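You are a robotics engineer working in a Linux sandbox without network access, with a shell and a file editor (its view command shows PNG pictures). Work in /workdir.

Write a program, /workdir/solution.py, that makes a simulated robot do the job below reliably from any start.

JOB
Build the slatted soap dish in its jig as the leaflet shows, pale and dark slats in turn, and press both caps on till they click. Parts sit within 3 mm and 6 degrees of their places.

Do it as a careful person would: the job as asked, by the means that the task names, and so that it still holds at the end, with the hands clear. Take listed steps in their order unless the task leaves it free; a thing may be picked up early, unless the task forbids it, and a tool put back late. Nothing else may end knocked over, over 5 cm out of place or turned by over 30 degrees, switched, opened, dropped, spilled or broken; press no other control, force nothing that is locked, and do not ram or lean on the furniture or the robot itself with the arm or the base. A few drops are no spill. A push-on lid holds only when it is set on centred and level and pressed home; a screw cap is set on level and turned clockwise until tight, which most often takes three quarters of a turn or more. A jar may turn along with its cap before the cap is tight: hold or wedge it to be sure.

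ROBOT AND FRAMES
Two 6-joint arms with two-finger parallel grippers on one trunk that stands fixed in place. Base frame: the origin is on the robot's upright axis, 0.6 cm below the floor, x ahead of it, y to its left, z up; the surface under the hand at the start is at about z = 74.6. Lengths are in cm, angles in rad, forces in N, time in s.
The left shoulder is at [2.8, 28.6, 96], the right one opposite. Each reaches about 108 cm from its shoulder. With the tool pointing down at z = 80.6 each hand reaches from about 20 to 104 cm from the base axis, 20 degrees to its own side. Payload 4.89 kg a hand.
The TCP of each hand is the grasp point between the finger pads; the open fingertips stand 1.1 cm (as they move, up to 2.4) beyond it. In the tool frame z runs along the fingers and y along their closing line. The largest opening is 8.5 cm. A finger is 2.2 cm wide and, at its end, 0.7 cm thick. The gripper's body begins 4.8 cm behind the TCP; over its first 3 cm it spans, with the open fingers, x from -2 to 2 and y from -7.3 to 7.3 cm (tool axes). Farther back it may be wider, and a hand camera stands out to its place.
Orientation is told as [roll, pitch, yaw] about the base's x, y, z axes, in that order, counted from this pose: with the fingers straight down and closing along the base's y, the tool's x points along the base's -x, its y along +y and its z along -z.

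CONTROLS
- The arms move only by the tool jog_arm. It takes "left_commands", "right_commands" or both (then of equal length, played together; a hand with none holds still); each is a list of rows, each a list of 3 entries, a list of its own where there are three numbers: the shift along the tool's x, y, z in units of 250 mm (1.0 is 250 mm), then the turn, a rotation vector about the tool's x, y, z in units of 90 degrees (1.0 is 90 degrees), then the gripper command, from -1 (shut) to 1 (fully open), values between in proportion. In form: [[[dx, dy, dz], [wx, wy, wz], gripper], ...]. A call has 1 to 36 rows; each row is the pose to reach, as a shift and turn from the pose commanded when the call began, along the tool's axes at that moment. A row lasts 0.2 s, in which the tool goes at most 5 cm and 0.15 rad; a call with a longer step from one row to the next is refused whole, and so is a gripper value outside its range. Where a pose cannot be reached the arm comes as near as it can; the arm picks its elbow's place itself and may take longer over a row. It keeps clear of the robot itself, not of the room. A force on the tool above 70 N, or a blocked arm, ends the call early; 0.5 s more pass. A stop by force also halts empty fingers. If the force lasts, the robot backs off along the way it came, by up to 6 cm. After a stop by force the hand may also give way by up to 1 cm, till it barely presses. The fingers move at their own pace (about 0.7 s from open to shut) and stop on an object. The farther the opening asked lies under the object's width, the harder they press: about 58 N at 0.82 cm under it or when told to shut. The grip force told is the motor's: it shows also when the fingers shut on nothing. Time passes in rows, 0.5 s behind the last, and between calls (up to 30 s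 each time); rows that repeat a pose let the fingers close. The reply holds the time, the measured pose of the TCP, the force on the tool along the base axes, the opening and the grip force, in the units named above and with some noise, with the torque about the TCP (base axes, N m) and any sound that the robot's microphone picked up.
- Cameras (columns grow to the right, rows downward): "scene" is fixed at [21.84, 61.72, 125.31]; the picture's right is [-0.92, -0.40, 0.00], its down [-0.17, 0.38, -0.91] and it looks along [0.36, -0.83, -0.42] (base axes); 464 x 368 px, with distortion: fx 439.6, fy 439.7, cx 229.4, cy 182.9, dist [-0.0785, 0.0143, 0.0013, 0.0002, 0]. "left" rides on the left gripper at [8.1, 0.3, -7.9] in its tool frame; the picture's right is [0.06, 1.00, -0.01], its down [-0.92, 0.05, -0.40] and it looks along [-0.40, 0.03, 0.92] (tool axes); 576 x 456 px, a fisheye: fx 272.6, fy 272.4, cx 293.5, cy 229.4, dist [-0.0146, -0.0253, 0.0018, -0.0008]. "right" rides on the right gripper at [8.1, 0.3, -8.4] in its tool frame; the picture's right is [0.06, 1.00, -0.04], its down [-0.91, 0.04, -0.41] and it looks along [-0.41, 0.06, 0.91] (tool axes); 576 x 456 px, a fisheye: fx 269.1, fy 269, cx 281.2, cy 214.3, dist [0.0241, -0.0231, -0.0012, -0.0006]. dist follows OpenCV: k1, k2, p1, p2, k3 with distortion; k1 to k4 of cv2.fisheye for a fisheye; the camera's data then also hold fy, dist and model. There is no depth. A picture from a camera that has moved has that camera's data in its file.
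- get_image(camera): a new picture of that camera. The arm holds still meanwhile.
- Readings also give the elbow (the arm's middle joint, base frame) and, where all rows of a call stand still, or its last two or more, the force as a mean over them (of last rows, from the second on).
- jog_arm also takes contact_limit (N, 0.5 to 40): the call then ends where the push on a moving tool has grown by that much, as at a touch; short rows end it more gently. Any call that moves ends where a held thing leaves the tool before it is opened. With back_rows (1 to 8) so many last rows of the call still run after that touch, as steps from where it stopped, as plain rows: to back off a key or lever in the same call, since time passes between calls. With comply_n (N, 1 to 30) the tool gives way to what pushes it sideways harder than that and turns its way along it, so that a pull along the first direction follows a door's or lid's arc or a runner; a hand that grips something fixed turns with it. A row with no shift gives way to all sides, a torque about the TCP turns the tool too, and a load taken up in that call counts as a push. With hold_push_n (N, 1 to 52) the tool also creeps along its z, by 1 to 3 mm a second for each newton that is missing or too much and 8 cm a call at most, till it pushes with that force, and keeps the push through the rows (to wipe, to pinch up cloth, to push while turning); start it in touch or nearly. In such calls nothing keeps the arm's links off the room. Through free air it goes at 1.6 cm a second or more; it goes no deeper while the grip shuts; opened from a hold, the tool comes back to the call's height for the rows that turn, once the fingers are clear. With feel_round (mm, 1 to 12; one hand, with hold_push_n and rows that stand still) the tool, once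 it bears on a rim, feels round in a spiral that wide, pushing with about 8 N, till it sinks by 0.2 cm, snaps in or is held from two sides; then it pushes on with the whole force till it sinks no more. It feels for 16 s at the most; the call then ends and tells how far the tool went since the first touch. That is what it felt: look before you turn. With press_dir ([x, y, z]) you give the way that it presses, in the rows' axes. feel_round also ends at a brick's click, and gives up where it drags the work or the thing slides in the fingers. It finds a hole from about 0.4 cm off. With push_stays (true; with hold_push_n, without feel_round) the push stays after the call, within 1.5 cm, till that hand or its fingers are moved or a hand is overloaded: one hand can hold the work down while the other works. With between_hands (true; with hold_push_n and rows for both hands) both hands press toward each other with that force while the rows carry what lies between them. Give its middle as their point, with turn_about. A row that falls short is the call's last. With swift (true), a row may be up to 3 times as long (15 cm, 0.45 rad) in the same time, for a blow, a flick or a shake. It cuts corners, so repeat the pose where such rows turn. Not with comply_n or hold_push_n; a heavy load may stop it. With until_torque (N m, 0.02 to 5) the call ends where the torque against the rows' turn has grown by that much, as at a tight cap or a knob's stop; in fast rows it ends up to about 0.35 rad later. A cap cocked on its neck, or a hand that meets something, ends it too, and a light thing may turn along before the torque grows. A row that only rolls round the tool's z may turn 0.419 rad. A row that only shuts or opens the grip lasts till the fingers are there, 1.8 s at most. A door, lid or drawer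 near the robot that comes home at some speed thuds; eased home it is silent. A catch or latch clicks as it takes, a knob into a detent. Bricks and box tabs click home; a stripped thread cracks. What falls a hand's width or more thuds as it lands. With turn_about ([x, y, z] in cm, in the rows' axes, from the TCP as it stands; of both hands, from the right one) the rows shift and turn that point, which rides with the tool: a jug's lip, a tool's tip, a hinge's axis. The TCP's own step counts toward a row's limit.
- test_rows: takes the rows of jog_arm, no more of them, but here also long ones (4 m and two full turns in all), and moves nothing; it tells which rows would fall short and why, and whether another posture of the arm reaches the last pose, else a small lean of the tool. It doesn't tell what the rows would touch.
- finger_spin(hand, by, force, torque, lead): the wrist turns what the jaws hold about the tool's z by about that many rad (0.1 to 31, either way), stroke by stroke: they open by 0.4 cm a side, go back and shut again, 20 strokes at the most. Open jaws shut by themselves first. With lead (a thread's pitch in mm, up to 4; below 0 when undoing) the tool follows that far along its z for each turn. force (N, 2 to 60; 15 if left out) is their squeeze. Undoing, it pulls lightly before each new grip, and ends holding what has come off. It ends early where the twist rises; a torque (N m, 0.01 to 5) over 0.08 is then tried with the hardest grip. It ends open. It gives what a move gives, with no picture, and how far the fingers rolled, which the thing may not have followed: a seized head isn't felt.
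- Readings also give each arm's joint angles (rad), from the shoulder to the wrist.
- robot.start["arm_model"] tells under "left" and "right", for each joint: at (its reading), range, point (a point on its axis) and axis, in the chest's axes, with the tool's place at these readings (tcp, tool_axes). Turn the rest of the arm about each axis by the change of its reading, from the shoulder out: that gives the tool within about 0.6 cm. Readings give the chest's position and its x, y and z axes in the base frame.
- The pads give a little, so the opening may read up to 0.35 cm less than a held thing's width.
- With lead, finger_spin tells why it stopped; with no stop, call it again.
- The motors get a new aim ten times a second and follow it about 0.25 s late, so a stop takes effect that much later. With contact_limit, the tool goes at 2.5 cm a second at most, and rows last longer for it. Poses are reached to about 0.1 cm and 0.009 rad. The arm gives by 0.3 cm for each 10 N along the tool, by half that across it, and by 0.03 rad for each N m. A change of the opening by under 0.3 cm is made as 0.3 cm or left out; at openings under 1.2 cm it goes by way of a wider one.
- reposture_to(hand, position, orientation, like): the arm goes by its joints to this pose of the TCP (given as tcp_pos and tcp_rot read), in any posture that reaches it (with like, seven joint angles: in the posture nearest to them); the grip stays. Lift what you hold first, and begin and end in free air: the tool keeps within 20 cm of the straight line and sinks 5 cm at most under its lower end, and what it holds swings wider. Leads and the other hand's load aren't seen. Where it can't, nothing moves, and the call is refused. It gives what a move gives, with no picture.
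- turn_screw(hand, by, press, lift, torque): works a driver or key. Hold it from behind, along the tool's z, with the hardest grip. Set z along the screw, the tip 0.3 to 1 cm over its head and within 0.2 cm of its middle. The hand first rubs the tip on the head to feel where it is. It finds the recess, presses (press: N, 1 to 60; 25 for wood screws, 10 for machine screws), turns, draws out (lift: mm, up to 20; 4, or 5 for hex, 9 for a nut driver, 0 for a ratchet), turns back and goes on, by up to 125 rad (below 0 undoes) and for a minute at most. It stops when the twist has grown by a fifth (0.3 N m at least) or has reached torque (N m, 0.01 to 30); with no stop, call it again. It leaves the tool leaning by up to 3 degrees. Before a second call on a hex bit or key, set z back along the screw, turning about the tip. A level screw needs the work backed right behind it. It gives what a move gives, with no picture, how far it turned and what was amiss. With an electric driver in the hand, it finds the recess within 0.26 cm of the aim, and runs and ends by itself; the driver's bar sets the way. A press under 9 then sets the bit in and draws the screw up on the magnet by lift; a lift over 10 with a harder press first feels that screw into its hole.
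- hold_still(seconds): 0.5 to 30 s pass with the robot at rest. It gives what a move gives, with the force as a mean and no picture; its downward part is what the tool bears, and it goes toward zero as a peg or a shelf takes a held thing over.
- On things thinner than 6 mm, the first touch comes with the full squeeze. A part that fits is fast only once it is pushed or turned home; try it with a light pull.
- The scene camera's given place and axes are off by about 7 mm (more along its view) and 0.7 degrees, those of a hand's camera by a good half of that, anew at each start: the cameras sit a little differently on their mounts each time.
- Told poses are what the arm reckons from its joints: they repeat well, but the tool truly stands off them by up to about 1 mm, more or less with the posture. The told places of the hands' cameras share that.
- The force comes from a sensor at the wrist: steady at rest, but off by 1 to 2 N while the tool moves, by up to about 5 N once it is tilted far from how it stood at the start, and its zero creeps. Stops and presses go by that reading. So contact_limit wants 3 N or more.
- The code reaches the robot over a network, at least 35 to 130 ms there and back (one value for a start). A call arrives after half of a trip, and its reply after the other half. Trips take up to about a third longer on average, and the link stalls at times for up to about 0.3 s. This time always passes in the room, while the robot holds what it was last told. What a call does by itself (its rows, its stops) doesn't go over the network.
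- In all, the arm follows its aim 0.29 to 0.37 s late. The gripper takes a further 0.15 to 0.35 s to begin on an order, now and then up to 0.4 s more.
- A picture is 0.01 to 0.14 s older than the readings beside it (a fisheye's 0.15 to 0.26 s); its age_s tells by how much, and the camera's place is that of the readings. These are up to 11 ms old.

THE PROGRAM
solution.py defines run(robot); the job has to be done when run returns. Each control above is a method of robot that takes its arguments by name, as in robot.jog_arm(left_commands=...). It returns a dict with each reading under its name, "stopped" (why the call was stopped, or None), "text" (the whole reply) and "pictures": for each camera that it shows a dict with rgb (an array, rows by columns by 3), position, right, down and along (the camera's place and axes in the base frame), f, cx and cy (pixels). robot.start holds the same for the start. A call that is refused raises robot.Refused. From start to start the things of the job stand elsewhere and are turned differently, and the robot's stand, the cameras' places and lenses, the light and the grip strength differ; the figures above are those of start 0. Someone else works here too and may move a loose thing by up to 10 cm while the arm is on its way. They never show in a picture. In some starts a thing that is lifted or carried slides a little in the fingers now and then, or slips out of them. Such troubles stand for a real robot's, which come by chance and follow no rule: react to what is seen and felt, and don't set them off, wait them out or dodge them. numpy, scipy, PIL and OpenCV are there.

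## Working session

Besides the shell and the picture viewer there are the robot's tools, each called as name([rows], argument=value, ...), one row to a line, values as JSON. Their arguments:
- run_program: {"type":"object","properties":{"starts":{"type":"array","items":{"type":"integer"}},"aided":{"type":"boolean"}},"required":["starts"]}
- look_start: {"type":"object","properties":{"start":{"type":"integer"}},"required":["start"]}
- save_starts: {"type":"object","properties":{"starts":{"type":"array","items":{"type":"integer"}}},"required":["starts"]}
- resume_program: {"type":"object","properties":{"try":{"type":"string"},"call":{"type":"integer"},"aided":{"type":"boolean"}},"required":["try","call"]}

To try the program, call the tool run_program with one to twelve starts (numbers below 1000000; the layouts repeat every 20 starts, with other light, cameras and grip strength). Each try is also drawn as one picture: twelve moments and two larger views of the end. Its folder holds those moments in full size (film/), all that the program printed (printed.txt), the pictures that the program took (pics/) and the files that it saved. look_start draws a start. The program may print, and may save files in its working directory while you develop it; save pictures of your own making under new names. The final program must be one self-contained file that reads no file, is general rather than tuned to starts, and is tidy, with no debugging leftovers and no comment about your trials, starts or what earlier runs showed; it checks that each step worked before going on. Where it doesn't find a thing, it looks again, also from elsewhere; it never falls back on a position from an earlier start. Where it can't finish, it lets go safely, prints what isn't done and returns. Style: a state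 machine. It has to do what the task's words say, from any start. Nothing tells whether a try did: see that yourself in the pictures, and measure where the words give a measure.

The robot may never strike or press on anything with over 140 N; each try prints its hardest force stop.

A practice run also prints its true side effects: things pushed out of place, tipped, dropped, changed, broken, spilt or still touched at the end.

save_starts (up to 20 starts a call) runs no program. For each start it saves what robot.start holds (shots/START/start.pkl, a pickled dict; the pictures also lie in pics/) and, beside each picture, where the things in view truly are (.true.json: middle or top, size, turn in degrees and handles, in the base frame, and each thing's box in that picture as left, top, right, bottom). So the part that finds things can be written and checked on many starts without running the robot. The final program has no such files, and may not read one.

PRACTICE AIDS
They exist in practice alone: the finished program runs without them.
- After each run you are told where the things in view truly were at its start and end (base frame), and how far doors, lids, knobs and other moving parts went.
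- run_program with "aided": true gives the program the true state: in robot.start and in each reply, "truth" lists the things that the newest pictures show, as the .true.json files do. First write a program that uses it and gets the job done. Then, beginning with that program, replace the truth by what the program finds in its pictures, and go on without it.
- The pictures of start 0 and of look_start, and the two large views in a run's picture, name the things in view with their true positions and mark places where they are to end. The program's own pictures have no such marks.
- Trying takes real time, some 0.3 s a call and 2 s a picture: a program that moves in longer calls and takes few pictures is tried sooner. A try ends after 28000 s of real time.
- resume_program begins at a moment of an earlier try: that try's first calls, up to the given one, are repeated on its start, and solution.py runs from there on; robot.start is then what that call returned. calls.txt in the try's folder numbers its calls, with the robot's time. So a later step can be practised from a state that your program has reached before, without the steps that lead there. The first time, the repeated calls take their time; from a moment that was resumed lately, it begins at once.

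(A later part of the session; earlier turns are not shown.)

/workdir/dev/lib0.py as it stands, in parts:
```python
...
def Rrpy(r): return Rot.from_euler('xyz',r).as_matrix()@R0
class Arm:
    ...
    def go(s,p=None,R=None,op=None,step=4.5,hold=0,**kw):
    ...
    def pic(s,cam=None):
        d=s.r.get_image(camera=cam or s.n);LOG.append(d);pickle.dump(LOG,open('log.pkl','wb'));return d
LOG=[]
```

View /workdir/v/a.png

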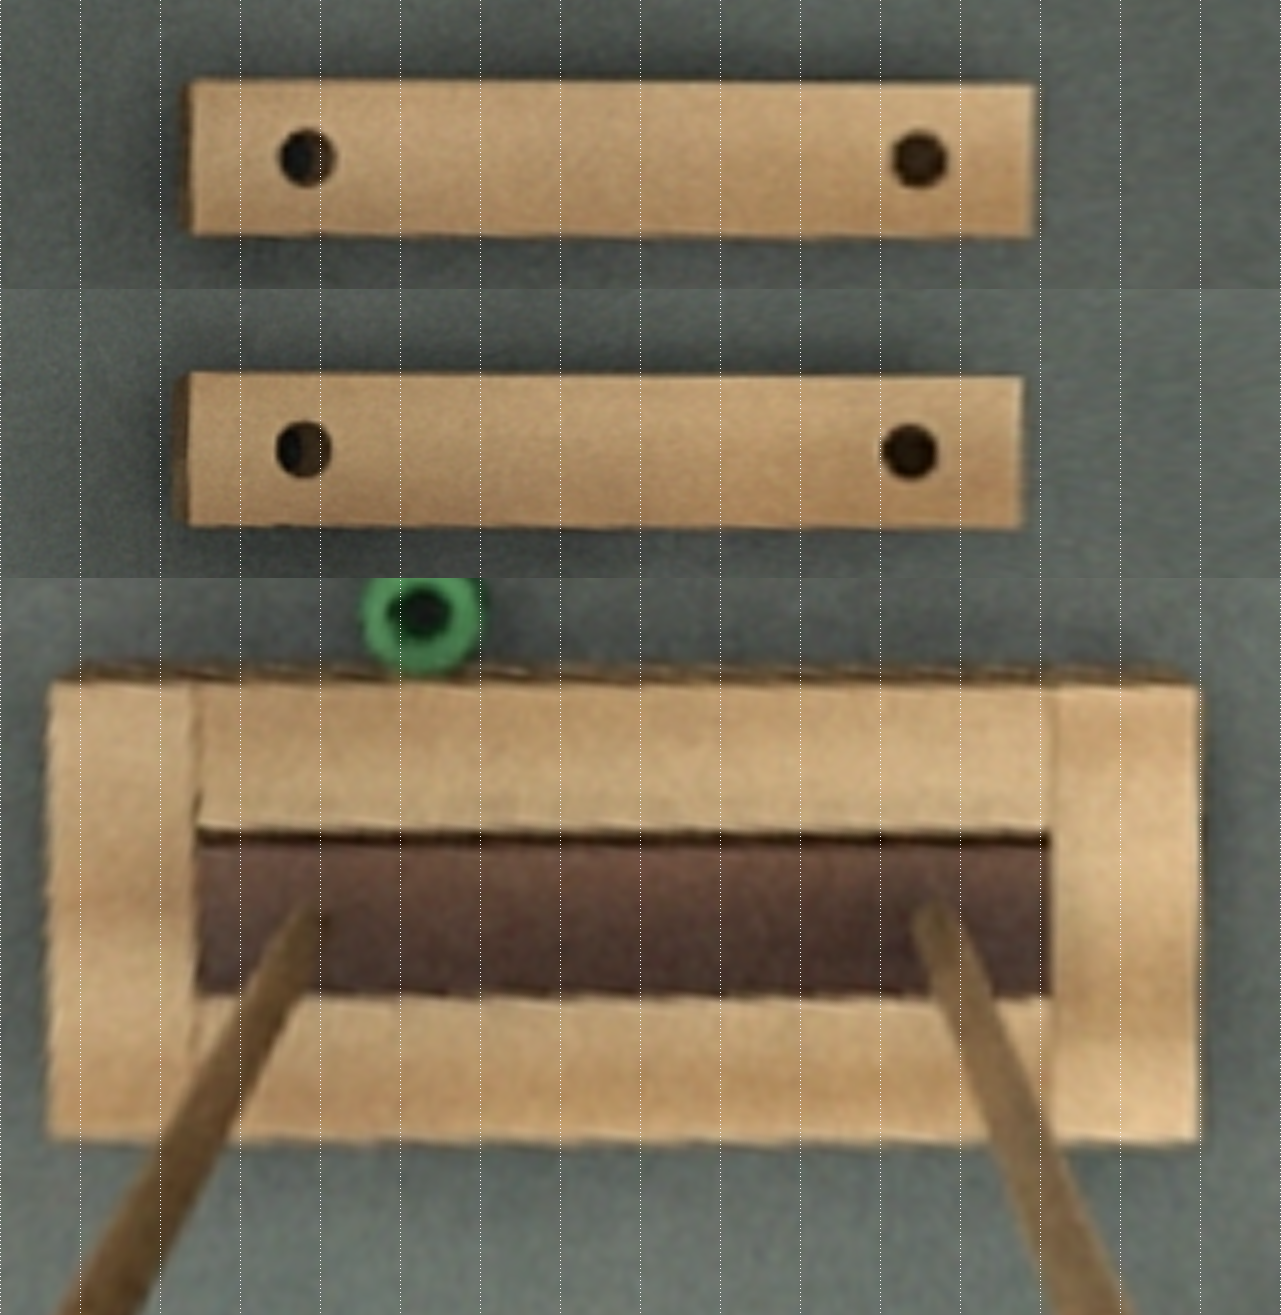

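```bash
cd /workdir; cat dev/lib0.py > solution.py; cat >> solution.py <<'E'
def fine(a,p,R=None,n=2):
    p=np.array(p,float);R=a.cR if R is None else R
    a.go(p,R,hold=1)
    for i in range(n):
        e=p-a.p
        if np.linalg.norm(e)<0.02: break
        a.go(a.cp+e,R@a.R.T@a.cR,hold=1)
def run(robot):
    a=Arm(robot,'right')
    R=Rrpy([0,0,0])
    a.go([59.1,-8.8,90],R,op=3.0)
    fine(a,[59.1,-8.8,82],R);a.pic()
    d=a.go([59.1,-8.8,77],step=0.3,contact_limit=4);print(d['text'][:200])
    a.go(hold=2)
    a.go(a.cp+[0,0,0.3],hold=2);a.pic()
    a.go(op=1.0,hold=3);a.pic()
    a.go(a.cp+[0,0,13]);a.pic()
    y=np.radians(-94);D=np.array([65.2,-20.9,0])-3.914*np.array([np.cos(y),np.sin(y),0])
    fine(a,D+[0,0,90],R);a.pic()
    for off in [(0,0),(0.1,0),(-0.1,0),(0,0.1),(0,-0.1),(0.2,0),(-0.2,0),(0,0.2),(0,-0.2),(0.3,0),(-0.3,0),(0,0.3),(0,-0.3)]:
        print('--',off)
        P=D+[off[0],off[1],88.3]
        fine(a,P,R,1)
        d=a.go(a.cp-[0,0,1.5],step=0.15,contact_limit=3)
        a.pic()
        print([ (t['centre'],t['tilt']) for t in LOG[-1]['truth'] if 'dowelled' in t['name'] or t['centre'][2]>80 and 'bead' in t['name']])
        a.go([a.cp[0],a.cp[1],88.5])
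    fine(a,D+[0,0,90],R);a.pic()
E
```

```text
(no output)
```

run_program(starts=[0], aided=true)

```text
start 0: the program ran to its end; ended at 97 s after 84 calls; force stops 0; side effects: sd spacer20 is still touched; picture: runs/005_start0/film.png
truly, at the start (base frame, cm): spacer bead middle [47.6, 0.4, 75.1], turned -53.0 degrees; spacer bead middle [60.5, 17.2, 75.9], turned -104.0 degrees; pale slat middle [59.6, -34.4, 76.0], turned -34.0 degrees; spacer bead middle [61.6, -18.0, 75.9], turned -75.0 degrees; spacer bead middle [77.6, -7.3, 75.9], turned -110.0 degrees; dark slat middle [46.1, -45.7, 75.9], turned 136.0 degrees; spacer bead middle [59.1, -8.8, 75.9], turned 85.0 degrees; spacer bead middle [78.1, -10.5, 75.9], turned -15.0 degrees; pale slat middle [70.9, -32.6, 76.0], turned 58.0 degrees; spacer bead middle [74.1, 4.1, 75.9], turned -46.0 degrees; spacer bead middle [54.3, 4.9, 75.9], turned -153.0 degrees; dark slat middle [75.3, -49.3, 76.0], turned 90.0 degrees; dowel cap middle [66.8, 17.4, 76.2], turned -88.0 degrees; dowel cap middle [79.3, -18.6, 76.2], turned -25.0 degrees; dowelled slat middle [65.2, -20.9, 80.7], turned -94.0 degrees; soap dish work board middle [65.2, -20.9, 75.7], turned -94.0 degrees
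truly, at the end (base frame, cm): spacer bead middle [47.6, 0.4, 75.1], turned -53.0 degrees; spacer bead middle [60.5, 17.2, 75.9], turned -104.0 degrees; pale slat middle [59.6, -34.4, 76.0], turned -34.0 degrees; spacer bead middle [61.6, -18.0, 75.9], turned -75.0 degrees; spacer bead middle [77.6, -7.3, 75.9], turned -110.0 degrees; dark slat middle [46.1, -45.7, 75.9], turned 136.0 degrees; spacer bead middle [65.5, -17.0, 87.8], turned 83.0 degrees; spacer bead middle [78.1, -10.5, 75.9], turned -15.0 degrees; pale slat middle [70.9, -32.6, 76.0], turned 58.0 degrees; spacer bead middle [74.1, 4.1, 75.9], turned -46.0 degrees; spacer bead middle [54.3, 4.9, 75.9], turned -153.0 degrees; dark slat middle [75.3, -49.3, 76.0], turned 90.0 degrees; dowel cap middle [66.8, 17.4, 76.2], turned -88.0 degrees; dowel cap middle [79.3, -18.6, 76.2], turned -25.0 degrees; dowelled slat middle [65.2, -20.8, 80.7], turned -94.0 degrees; soap dish work board middle [65.2, -20.9, 75.7], turned -94.0 degrees
] op 1.56 gf 30.5 None
right t 81.0 cmd [ 65.25 -17.05  86.8 ] at [ 65.26 -16.99  88.02] rot [0.002, 0.002, 0.0] F [ 0.1 -0.2  1.2] T [-0.05, 0.01, -0.02] op 1.56 gf 30.4 stopped in row 5 (right hand): the force on the tool changed by as much as was asked; the commanded pose now lies on the row's line, as far along as the tool got
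[([65.2, -17.0, 85.8], 4), ([65.2, -20.8, 80.7], 0)]
right t 82.2 cmd [ 65.26 -16.99  88.5 ] at [ 65.25 -16.99  88.5 ] rot [0.002, 0.002, 0.0] F [ 0.  -0.4 -0.2] T [0.03, 0.02, 0.0] op 1.56 gf 30.5 None
-- (0, 0.3)
right t 83.4 cmd [ 65.47 -16.7   88.3 ] at [ 65.47 -16.76  88.3 ] rot [-0.007, -0.002, 0.0] F [-0.1  0.4 -0.1] T [-0.09, -0.03, -0.01] op 1.56 gf 30.3 None
right t 84.5 cmd [ 65.48 -16.63  88.3 ] at [ 65.42 -16.68  88.3 ] rot [0.005, -0.007, 0.0] F [ 0.  -0.4  0.1] T [0.01, -0.02, 0.01] op 1.56 gf 30.3 None
right t 87.3 cmd [ 65.48 -16.63  86.8 ] at [ 65.42 -16.67  86.76] rot [0.005, -0.007, 0.0] F [ 0.2 -0.2  0.6] T [-0.02, 0.02, 0.0] op 1.56 gf 30.2 None
[([65.4, -16.7, 84.6], 4), ([65.2, -20.7, 80.8], 1)]
right t 88.5 cmd [ 65.48 -16.63  88.5 ] at [ 65.39 -16.69  88.48] rot [0.004, -0.003, 0.0] F [-0.2  0.2  0. ] T [-0.05, -0.04, -0.01] op 1.56 gf 30.7 None
-- (0, -0.3)
right t 89.7 cmd [ 65.47 -17.3   88.3 ] at [ 65.44 -17.33  88.25] rot [-0.007, -0.003, 0.0] F [ 0.4  0.3 -0.1] T [-0.04, 0.04, -0.03] op 1.56 gf 30.8 None
right t 90.8 cmd [ 65.51 -17.26  88.35] at [ 65.45 -17.35  88.35] rot [0.002, 0.0, 0.0] F [ 0.2  0.1 -0.1] T [-0.04, 0.02, -0.02] op 1.56 gf 30.3 None
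right t 92.4 cmd [ 65.51 -17.26  86.85] at [ 65.47 -17.33  87.99] rot [0.002, 0.0, 0.0] F [ 0.1 -0.1  0.3] T [-0.02, 0.01, -0.01] op 1.56 gf 30.5 stopped in row 5 (right hand): the force on the tool changed by as much as was asked; the commanded pose now lies on the row's line, as far along as the tool got
[([65.5, -17.3, 85.8], 4), ([65.2, -20.8, 80.7], 0)]
right t 93.6 cmd [ 65.47 -17.33  88.5 ] at [ 65.45 -17.33  88.51] rot [0.002, 0.0, 0.0] F [ 0.3 -0.1 -0.6] T [0.0, 0.03, 0.01] op 1.56 gf 30.2 None
right t 94.7 cmd [ 65.47 -17.    90.  ] at [ 65.42 -17.01  89.99] rot [0.002, 0.0, 0.0] F [ 0.2  0.1 -0.6] T [-0.04, 0.03, -0.02] op 1.56 gf 30.7 None
right t 95.9 cmd [ 65.53 -16.98  90.01] at [ 65.49 -16.98  89.98] rot [0.002, 0.0, 0.002] F [ 0.2 -0.1 -0.3] T [-0.02, 0.02, -0.01] op 1.56 gf 30.0 None
right t 97.1 cmd [ 65.51 -17.    90.03] at [ 65.5  -16.99  89.98] rot [0.002, 0.0, 0.0] F [ 0.1  0.2 -0.3] T [-0.05, 0.01, -0.02] op 1.56 gf 30.8 None
```

```bash
cd /workdir; d=$(ls -d runs/* | tail -1); echo $d; sed -e 's/^right //' -e 's/  */ /g' $d/printed.txt | cut -c1-230
```

```text
runs/005_start0
t 2.0 cmd [59.1 -8.8 90. ] at [59.04 -8.78 90.01] rot [-0.002, 0.001, 0.0] F [-0.2 0. 0.1] T [0.0, -0.03, 0.0] op 3.04 gf 0.0 None
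t 3.4 cmd [59.1 -8.8 82. ] at [59.08 -8.84 82. ] rot [0.002, 0.001, 0.0] F [-0.1 -0.1 0. ] T [0.01, -0.04, -0.01] op 3.04 gf 0.0 None
t 4.5 cmd [59.12 -8.76 82. ] at [59.08 -8.84 82.01] rot [0.002, 0.001, 0.0] F [0. 0.1 0. ] T [-0.02, -0.01, -0.01] op 3.04 gf 0.0 None
t 5.7 cmd [59.14 -8.72 81.99] at [59.12 -8.73 82. ] rot [-0.007, -0.002, 0.0] F [0.3 0. 0.2] T [-0.02, 0.02, -0.01] op 3.04 gf 0.1 None
t 9.8 cmd [59.1 -8.8 77. ] at [59.03 -8.8 77.83] rot [-0.007, -0.002, 0.0] F [0.3 0. 0.6] T [-0.04, 0.0, 0.0] op 3.04 gf 0.0 stopped in row 16 (right hand): the force on the tool changed by as much as was asked; the commanded pose
clock: 9.8
left_tcp_pos: [53.38, 17.1, 110.43]
left_tcp_rot: [0.002, 0.0, 0.0]
left_wrist_force: [0.0, 0.0, 0.1]
left_torque: [0.01, 0.01, 0.01]
left_opening: 8.52
left_grip_force: 0.0
left_joint angl
t 11.2 cmd [59.03 -8.8 77.83] at [59.03 -8.79 77.83] rot [-0.007, -0.002, 0.0] F [ 0.2 -0.2 0.5] T [-0.01, 0.03, 0.0] op 3.04 gf 0.1 None
t 12.6 cmd [59.03 -8.8 78.13] at [59.03 -8.78 78.14] rot [-0.007, -0.002, 0.0] F [0.1 0.5 0. ] T [-0.1, -0.01, -0.01] op 3.04 gf 0.0 None
t 14.7 cmd [59.03 -8.8 78.13] at [59.13 -8.77 78.14] rot [-0.007, -0.002, 0.0] F [0.1 0.2 0.1] T [-0.05, 0.01, -0.01] op 1.56 gf 31.1 None
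t 16.2 cmd [59.03 -8.8 91.13] at [59.09 -8.85 91.15] rot [-0.007, -0.002, 0.0] F [-0.2 0. 0.1] T [-0.02, -0.03, 0.0] op 1.56 gf 30.5 None
t 17.9 cmd [ 65.47 -17. 90. ] at [ 65.53 -17.06 89.99] rot [0.0, 0.002, 0.0] F [-0.3 0.1 -0.2] T [-0.02, -0.06, 0.0] op 1.56 gf 30.3 None
t 19.1 cmd [ 65.42 -16.93 90.01] at [ 65.47 -16.94 89.96] rot [0.0, 0.002, 0.0] F [-0.1 0. 0.1] T [0.01, -0.03, 0.01] op 1.56 gf 31.2 None
t 20.3 cmd [ 65.42 -16.99 90.05] at [ 65.53 -17.03 89.97] rot [0.0, 0.002, 0.0] F [-0.6 0.4 0.3] T [-0.06, -0.09, 0.0] op 1.56 gf 30.8 None
-- (0, 0)
t 21.6 cmd [ 65.47 -17. 88.3 ] at [ 65.54 -17.02 88.24] rot [0.0, 0.002, 0.0] F [-0.2 0.2 0.9] T [-0.03, -0.05, 0.02] op 1.56 gf 30.9 None
t 22.8 cmd [ 65.41 -16.97 88.36] at [ 65.55 -17.04 88.34] rot [0.0, 0.002, 0.0] F [-0.2 0.2 0.5] T [-0.06, -0.04, 0.03] op 1.56 gf 30.8 None
t 24.9 cmd [ 65.41 -16.97 86.86] at [ 65.49 -17.01 87.75] rot [0.0, 0.002, 0.0] F [0. 0.4 0.2] T [-0.09, -0.02, -0.02] op 1.56 gf 31.2 stopped in row 7 (right hand): the force on the tool changed by as much as was asked; the comma
[([65.5, -17.0, 85.6], 0), ([65.2, -20.9, 80.7], 0)]
t 25.9 cmd [ 65.49 -17.01 88.5 ] at [ 65.49 -17. 88.52] rot [0.002, 0.0, 0.0] F [-0.2 0.2 -0.2] T [-0.06, -0.06, -0.02] op 1.56 gf 30.6 None
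-- (0.1, 0)
t 27.1 cmd [ 65.57 -17. 88.3 ] at [ 65.53 -17. 88.3 ] rot [0.003, -0.007, 0.0] F [-0.1 0. -0.3] T [-0.03, -0.02, 0.01] op 1.56 gf 30.7 None
t 28.3 cmd [ 65.62 -16.99 88.3 ] at [ 65.54 -17. 88.3 ] rot [0.0, 0.002, 0.0] F [-0.3 0.2 0. ] T [-0.05, -0.05, 0.01] op 1.56 gf 30.4 None
t 31.1 cmd [ 65.62 -16.99 86.8 ] at [ 65.56 -17.03 86.9 ] rot [0.002, 0.002, 0.0] F [0. 0.5 0.1] T [-0.1, -0.02, -0.02] op 1.56 gf 31.6 None
[([65.6, -17.0, 84.7], 3), ([65.2, -20.9, 80.7], 0)]
t 32.2 cmd [ 65.62 -16.99 88.5 ] at [ 65.57 -17.03 88.6 ] rot [0.002, 0.002, 0.0] F [-0.1 0.4 -0.5] T [-0.07, -0.03, -0.03] op 1.56 gf 30.9 None
-- (-0.1, 0)
t 33.4 cmd [ 65.37 -17. 88.3 ] at [ 65.33 -17.06 88.37] rot [0.005, -0.007, 0.0] F [-0.1 -0.2 0.3] T [0.02, -0.04, 0.0] op 1.56 gf 30.8 None
t 34.6 cmd [ 65.42 -16.93 88.23] at [ 65.44 -16.99 88.25] rot [0.002, 0.002, 0.0] F [0. 0.1 0.2] T [-0.03, -0.02, 0.02] op 1.56 gf 31.4 None
t 37.4 cmd [ 65.42 -16.93 86.73] at [ 65.41 -16.97 86.79] rot [0.002, 0.002, 0.0] F [0.1 0.5 0.2] T [-0.09, -0.01, 0.02] op 1.56 gf 30.8 None
[([65.4, -17.0, 84.6], 3), ([65.2, -20.9, 80.7], 0)]
t 38.5 cmd [ 65.42 -16.93 88.5 ] at [ 65.45 -16.98 88.57] rot [0.002, 0.002, 0.0] F [ 0.4 0. -0.4] T [-0.02, 0.06, 0.0] op 1.56 gf 30.4 None
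-- (0, 0.1)
t 39.7 cmd [ 65.47 -16.9 88.3 ] at [ 65.42 -16.98 88.36] rot [0.005, -0.007, 0.0] F [ 0. -0.1 0. ] T [-0.01, -0.01, 0.0] op 1.56 gf 30.6 None
t 40.9 cmd [ 65.53 -16.81 88.24] at [ 65.47 -16.87 88.26] rot [0.002, 0.002, 0.0] F [0. 0. 0.1] T [-0.03, -0.03, -0.03] op 1.56 gf 30.6 None
t 43.7 cmd [ 65.53 -16.81 86.74] at [ 65.48 -16.84 86.76] rot [0.002, 0.002, 0.0] F [ 0.1 -0.1 0.4] T [0.0, 0.02, 0.01] op 1.56 gf 30.2 None
[([65.5, -16.8, 84.6], 3), ([65.2, -20.8, 80.7], 0)]
t 44.8 cmd [ 65.53 -16.81 88.5 ] at [ 65.47 -16.85 88.56] rot [0.002, 0.002, 0.0] F [-0.2 -0.2 -0.3] T [0.01, -0.03, 0.0] op 1.56 gf 30.3 None
-- (0, -0.1)
t 46.0 cmd [ 65.47 -17.1 88.3 ] at [ 65.45 -17.09 88.3 ] rot [0.005, -0.007, 0.0] F [0. 0.2 0. ] T [-0.04, 0.0, 0.0] op 1.56 gf 30.6 None
t 47.2 cmd [ 65.5 -17.1 88.3] at [ 65.48 -17.14 88.31] rot [0.002, 0.002, 0.0] F [-0.1 0.4 -0.4] T [-0.06, -0.01, -0.02] op 1.56 gf 30.5 None
t 48.8 cmd [ 65.5 -17.1 86.8] at [ 65.46 -17.14 87.96] rot [0.002, 0.002, 0.0] F [-0.2 -0.3 0.3] T [0.03, -0.03, -0.02] op 1.56 gf 30.5 stopped in row 5 (right hand): the force on the tool changed by as much as was asked; the comm
[([65.5, -17.1, 85.7], 3), ([65.2, -20.8, 80.7], 0)]
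t 49.9 cmd [ 65.46 -17.14 88.5 ] at [ 65.45 -17.14 88.47] rot [0.002, 0.002, 0.0] F [-0.1 0.1 0. ] T [-0.03, -0.02, 0.0] op 1.56 gf 30.4 None
-- (0.2, 0)
t 51.1 cmd [ 65.67 -17. 88.3 ] at [ 65.63 -17.06 88.26] rot [0.002, 0.002, 0.0] F [-0.3 -0.2 0.1] T [0.0, -0.05, 0.01] op 1.56 gf 30.5 None
t 52.3 cmd [ 65.72 -16.93 88.34] at [ 65.7 -16.9 88.27] rot [-0.007, -0.002, 0.0] F [-0.1 -0.2 0.4] T [0.0, -0.03, 0.0] op 1.56 gf 30.2 None
t 55.3 cmd [ 65.72 -16.93 86.84] at [ 65.68 -16.93 86.84] rot [-0.007, -0.002, 0.0] F [ 0.1 0. -0.2] T [-0.03, 0.01, 0.02] op 1.56 gf 30.7 None
[([65.7, -16.9, 84.7], 4), ([65.3, -20.8, 80.7], 1)]
t 56.4 cmd [ 65.72 -16.93 88.5 ] at [ 65.72 -16.89 88.52] rot [-0.007, -0.002, 0.0] F [-0.3 0. 0.1] T [-0.02, -0.03, -0.03] op 1.56 gf 30.7 None
-- (-0.2, 0)
t 57.6 cmd [ 65.27 -17. 88.3 ] at [ 65.28 -16.98 88.31] rot [-0.007, -0.002, 0.0] F [ 0.4 0.3 -0.1] T [-0.04, 0.01, -0.02] op 1.56 gf 30.5 None
t 60.4 cmd [ 65.27 -17. 86.8 ] at [ 65.29 -16.97 86.81] rot [-0.007, -0.002, 0.0] F [ 0.1 -0.2 -0.1] T [-0.01, 0.0, -0.02] op 1.56 gf 30.7 None
[([65.3, -17.0, 84.6], 4), ([65.1, -20.9, 80.7], 1)]
t 61.5 cmd [ 65.27 -17. 88.5 ] at [ 65.26 -16.98 88.47] rot [-0.007, -0.002, 0.0] F [ 0.2 0.1 -0.6] T [-0.04, 0.02, -0.02] op 1.56 gf 31.0 None
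-- (0, 0.2)
t 62.7 cmd [ 65.47 -16.8 88.3 ] at [ 65.48 -16.82 88.3 ] rot [-0.007, -0.002, 0.0] F [0.1 0. 0.3] T [-0.02, 0.01, -0.01] op 1.56 gf 31.1 None
t 63.9 cmd [ 65.47 -16.77 88.3 ] at [ 65.48 -16.83 88.3 ] rot [0.001, 0.002, 0.0] F [-0.2 0. -0.1] T [-0.01, -0.05, 0.0] op 1.56 gf 31.2 None
t 66.7 cmd [ 65.47 -16.77 86.8 ] at [ 65.46 -16.82 86.8 ] rot [0.001, 0.002, 0.0] F [ 0.2 -0.4 0.3] T [0.01, 0.0, 0.0] op 1.56 gf 30.5 None
[([65.5, -16.8, 84.6], 4), ([65.2, -20.8, 80.7], 0)]
t 67.8 cmd [ 65.47 -16.77 88.5 ] at [ 65.43 -16.82 88.51] rot [0.001, 0.002, 0.0] F [ 0. 0.3 -0.2] T [-0.05, 0.01, -0.02] op 1.56 gf 30.9 None
-- (0, -0.2)
t 69.0 cmd [ 65.47 -17.2 88.3 ] at [ 65.51 -17.21 88.3 ] rot [0.001, 0.002, 0.0] F [0.2 0.2 0.1] T [-0.06, 0.03, -0.02] op 1.56 gf 31.1 None
t 70.2 cmd [ 65.44 -17.18 88.3 ] at [ 65.4 -17.25 88.31] rot [-0.007, -0.002, 0.0] F [0.2 0.3 0. ] T [-0.04, 0.03, -0.01] op 1.56 gf 30.1 None
t 71.8 cmd [ 65.44 -17.18 86.8 ] at [ 65.43 -17.24 88. ] rot [-0.007, -0.002, 0.0] F [0.1 0. 1. ] T [-0.05, 0.04, 0.0] op 1.56 gf 30.5 stopped in row 5 (right hand): the force on the tool changed by as much as was asked; the comma
[([65.5, -17.3, 85.8], 4), ([65.2, -20.8, 80.7], 0)]
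t 73.0 cmd [ 65.43 -17.24 88.5 ] at [ 65.44 -17.25 88.53] rot [-0.007, -0.002, 0.0] F [ 0.7 0.4 -0.5] T [-0.08, 0.08, -0.01] op 1.56 gf 30.4 None
-- (0.3, 0)
t 74.2 cmd [ 65.77 -17. 88.3 ] at [ 65.77 -16.98 88.3 ] rot [0.002, 0.002, 0.0] F [-0.2 0. 0.2] T [-0.04, -0.05, -0.01] op 1.56 gf 30.9 None
t 75.8 cmd [ 65.77 -17. 86.8 ] at [ 65.8 -16.98 87.98] rot [0.002, 0.002, 0.0] F [0. 0.1 1.1] T [-0.07, 0.0, 0.01] op 1.56 gf 30.4 stopped in row 5 (right hand): the force on the tool changed by as much as was asked; the commanded
[([65.8, -17.0, 85.8], 4), ([65.2, -20.8, 80.7], 0)]
t 77.0 cmd [ 65.8 -16.98 88.5 ] at [ 65.79 -16.96 88.5 ] rot [0.002, 0.002, 0.0] F [ 0.2 -0.2 -0.2] T [-0.01, 0.04, -0.02] op 1.56 gf 30.7 None
-- (-0.3, 0)
t 78.1 cmd [ 65.17 -17. 88.3 ] at [ 65.1 -16.94 88.3 ] rot [0.002, 0.002, 0.0] F [ 0.3 -0.2 0.1] T [0.01, 0.04, -0.02] op 1.56 gf 30.2 None
t 79.3 cmd [ 65.25 -17.05 88.3 ] at [ 65.15 -17.04 88.29] rot [0.002, 0.002, 0.0] F [0.2 0. 0.3] T [-0.02, 0.01, -0.02] op 1.56 gf 30.5 None
t 81.0 cmd [ 65.25 -17.05 86.8 ] at [ 65.26 -16.99 88.02] rot [0.002, 0.002, 0.0] F [ 0.1 -0.2 1.2] T [-0.05, 0.01, -0.02] op 1.56 gf 30.4 stopped in row 5 (right hand): the force on the tool changed by as much as was asked; the c
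[([65.2, -17.0, 85.8], 4), ([65.2, -20.8, 80.7], 0)]
t 82.2 cmd [ 65.26 -16.99 88.5 ] at [ 65.25 -16.99 88.5 ] rot [0.002, 0.002, 0.0] F [ 0. -0.4 -0.2] T [0.03, 0.02, 0.0] op 1.56 gf 30.5 None
-- (0, 0.3)
t 83.4 cmd [ 65.47 -16.7 88.3 ] at [ 65.47 -16.76 88.3 ] rot [-0.007, -0.002, 0.0] F [-0.1 0.4 -0.1] T [-0.09, -0.03, -0.01] op 1.56 gf 30.3 None
t 84.5 cmd [ 65.48 -16.63 88.3 ] at [ 65.42 -16.68 88.3 ] rot [0.005, -0.007, 0.0] F [ 0. -0.4 0.1] T [0.01, -0.02, 0.01] op 1.56 gf 30.3 None
t 87.3 cmd [ 65.48 -16.63 86.8 ] at [ 65.42 -16.67 86.76] rot [0.005, -0.007, 0.0] F [ 0.2 -0.2 0.6] T [-0.02, 0.02, 0.0] op 1.56 gf 30.2 None
[([65.4, -16.7, 84.6], 4), ([65.2, -20.7, 80.8], 1)]
t 88.5 cmd [ 65.48 -16.63 88.5 ] at [ 65.39 -16.69 88.48] rot [0.004, -0.003, 0.0] F [-0.2 0.2 0. ] T [-0.05, -0.04, -0.01] op 1.56 gf 30.7 None
-- (0, -0.3)
t 89.7 cmd [ 65.47 -17.3 88.3 ] at [ 65.44 -17.33 88.25] rot [-0.007, -0.003, 0.0] F [ 0.4 0.3 -0.1] T [-0.04, 0.04, -0.03] op 1.56 gf 30.8 None
t 90.8 cmd [ 65.51 -17.26 88.35] at [ 65.45 -17.35 88.35] rot [0.002, 0.0, 0.0] F [ 0.2 0.1 -0.1] T [-0.04, 0.02, -0.02] op 1.56 gf 30.3 None
t 92.4 cmd [ 65.51 -17.26 86.85] at [ 65.47 -17.33 87.99] rot [0.002, 0.0, 0.0] F [ 0.1 -0.1 0.3] T [-0.02, 0.01, -0.01] op 1.56 gf 30.5 stopped in row 5 (right hand): the force on the tool changed by as much as was asked; the com
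[([65.5, -17.3, 85.8], 4), ([65.2, -20.8, 80.7], 0)]
t 93.6 cmd [ 65.47 -17.33 88.5 ] at [ 65.45 -17.33 88.51] rot [0.002, 0.0, 0.0] F [ 0.3 -0.1 -0.6] T [0.0, 0.03, 0.01] op 1.56 gf 30.2 None
t 94.7 cmd [ 65.47 -17. 90. ] at [ 65.42 -17.01 89.99] rot [0.002, 0.0, 0.0] F [ 0.2 0.1 -0.6] T [-0.04, 0.03, -0.02] op 1.56 gf 30.7 None
t 95.9 cmd [ 65.53 -16.98 90.01] at [ 65.49 -16.98 89.98] rot [0.002, 0.0, 0.002] F [ 0.2 -0.1 -0.3] T [-0.02, 0.02, -0.01] op 1.56 gf 30.0 None
t 97.1 cmd [ 65.51 -17. 90.03] at [ 65.5 -16.99 89.98] rot [0.002, 0.0, 0.0] F [ 0.1 0.2 -0.3] T [-0.05, 0.01, -0.02] op 1.56 gf 30.8 None
```

```bash
cd /workdir; sed -e '/print(s.n/d' dev/lib0.py > dev/lib1.py; cat dev/lib1.py > solution.py; cat >> solution.py <<'E'
OUT=[]
def shot(a,tag):
    d=a.r.get_image(camera=a.n)
    OUT.append(dict(tag=tag,hand=a.n,pic=d['pictures'][a.n],truth=d['truth'],p=a.p,R=a.R,cp=a.cp,open=a.open,stopped=a.d['stopped'],q=a.d[a.n+'_joint angles']))
    for t in d['truth']: TH[(t['name'],tuple(np.round(t['centre'])))]=t
TH={}
def Rz(a): return Rot.from_euler('z',a).as_matrix()
def run(robot):
    a=Arm(robot,'right');l=Arm(robot,'left')
    l.go([45,48,105],Rrpy([0,0,0]))
    a.go([60,-18,105],Rrpy([0,-0.15,0]),hold=2);shot(a,'first')
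    J=[t for t in TH.values() if t['name'] in('dowelled slat','soap dish work board')]
    if not J:
        a.go([72,-22,100],Rrpy([0,0,0]),hold=2);shot(a,'second')
        J=[t for t in TH.values() if t['name'] in('dowelled slat','soap dish work board')]
    J=J[0];zb=J['foot_top_z'][0]+(-0.58 if J['name'][0]=='d' else 0.88)
    c=np.array(J['centre'][:2]+[zb]);y=np.radians(J['yaw']+90);M=Rz(y)
    for dy in (-26,0,22):
        a.go(c+M@[-3 if dy<10 else -6,dy,22],M@Rrpy([0,0,0]),hold=2);shot(a,'survey')
    for off,r in [((0,0,15.5),(0,0,0)),((0,0,15.5),(0,0,1.57)),((0,0,17),(0,0,2.5)),((-2,5,17),(-0.45,0,0)),((-2,-5,17),(0.45,0,0)),((-4,0,15),(0,-0.3,0)),((0,0,15.5),(0,0,-1.57))]:
        a.go(c+M@off,M@Rrpy(r),hold=2);shot(a,'jig')
    def reach(t): return np.hypot(t['centre'][0]-6,t['centre'][1]+42)<88
    def dj(t): return np.hypot(*(np.array(t['centre'][:2])-c[:2]))
    sel=[]
    for n in ('spacer bead','dowel cap','pale slat','dark slat'):
        ts=sorted([t for t in TH.values() if t['name']==n and reach(t)],key=lambda t:(-(t['foot_top_z'][0]<zb-0.4),dj(t)))
        sel+=ts[:1]
    for t in sel:
        h=15.5 if dj(t)<16 else 9
        P=np.array(t['centre'][:2]+[zb])
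        a.go([a.cp[0],a.cp[1],zb+15.5]);a.go(P+[0,0,15.5],Rrpy([0,0,-1.0]))
        for yw,dx in ((-1.0,0),(0,4),(1.0,0)):
            a.go(P+[dx,0,h],Rrpy([0,0,yw]),hold=2);shot(a,'part');OUT[-1]['part']=t
    a.go([a.cp[0],a.cp[1],zb+25]);a.go([45,-50,105],Rrpy([0,0,0]))
    v=c[:2]-[6,42];n=np.linalg.norm(v);P=np.array([6,42])+v/n*min(n-6,84);yw=np.arctan2(v[1],v[0])
    for dy in(-0.7,0,0.7):
        l.go([P[0],P[1],zb+18],Rrpy([0,0,yw+dy]),hold=2);shot(l,'jigleft')
    pickle.dump(dict(start=robot.start,shots=OUT,things=list(TH.values())),open('log.pkl','wb'))
E
```

```text
(no output)
```

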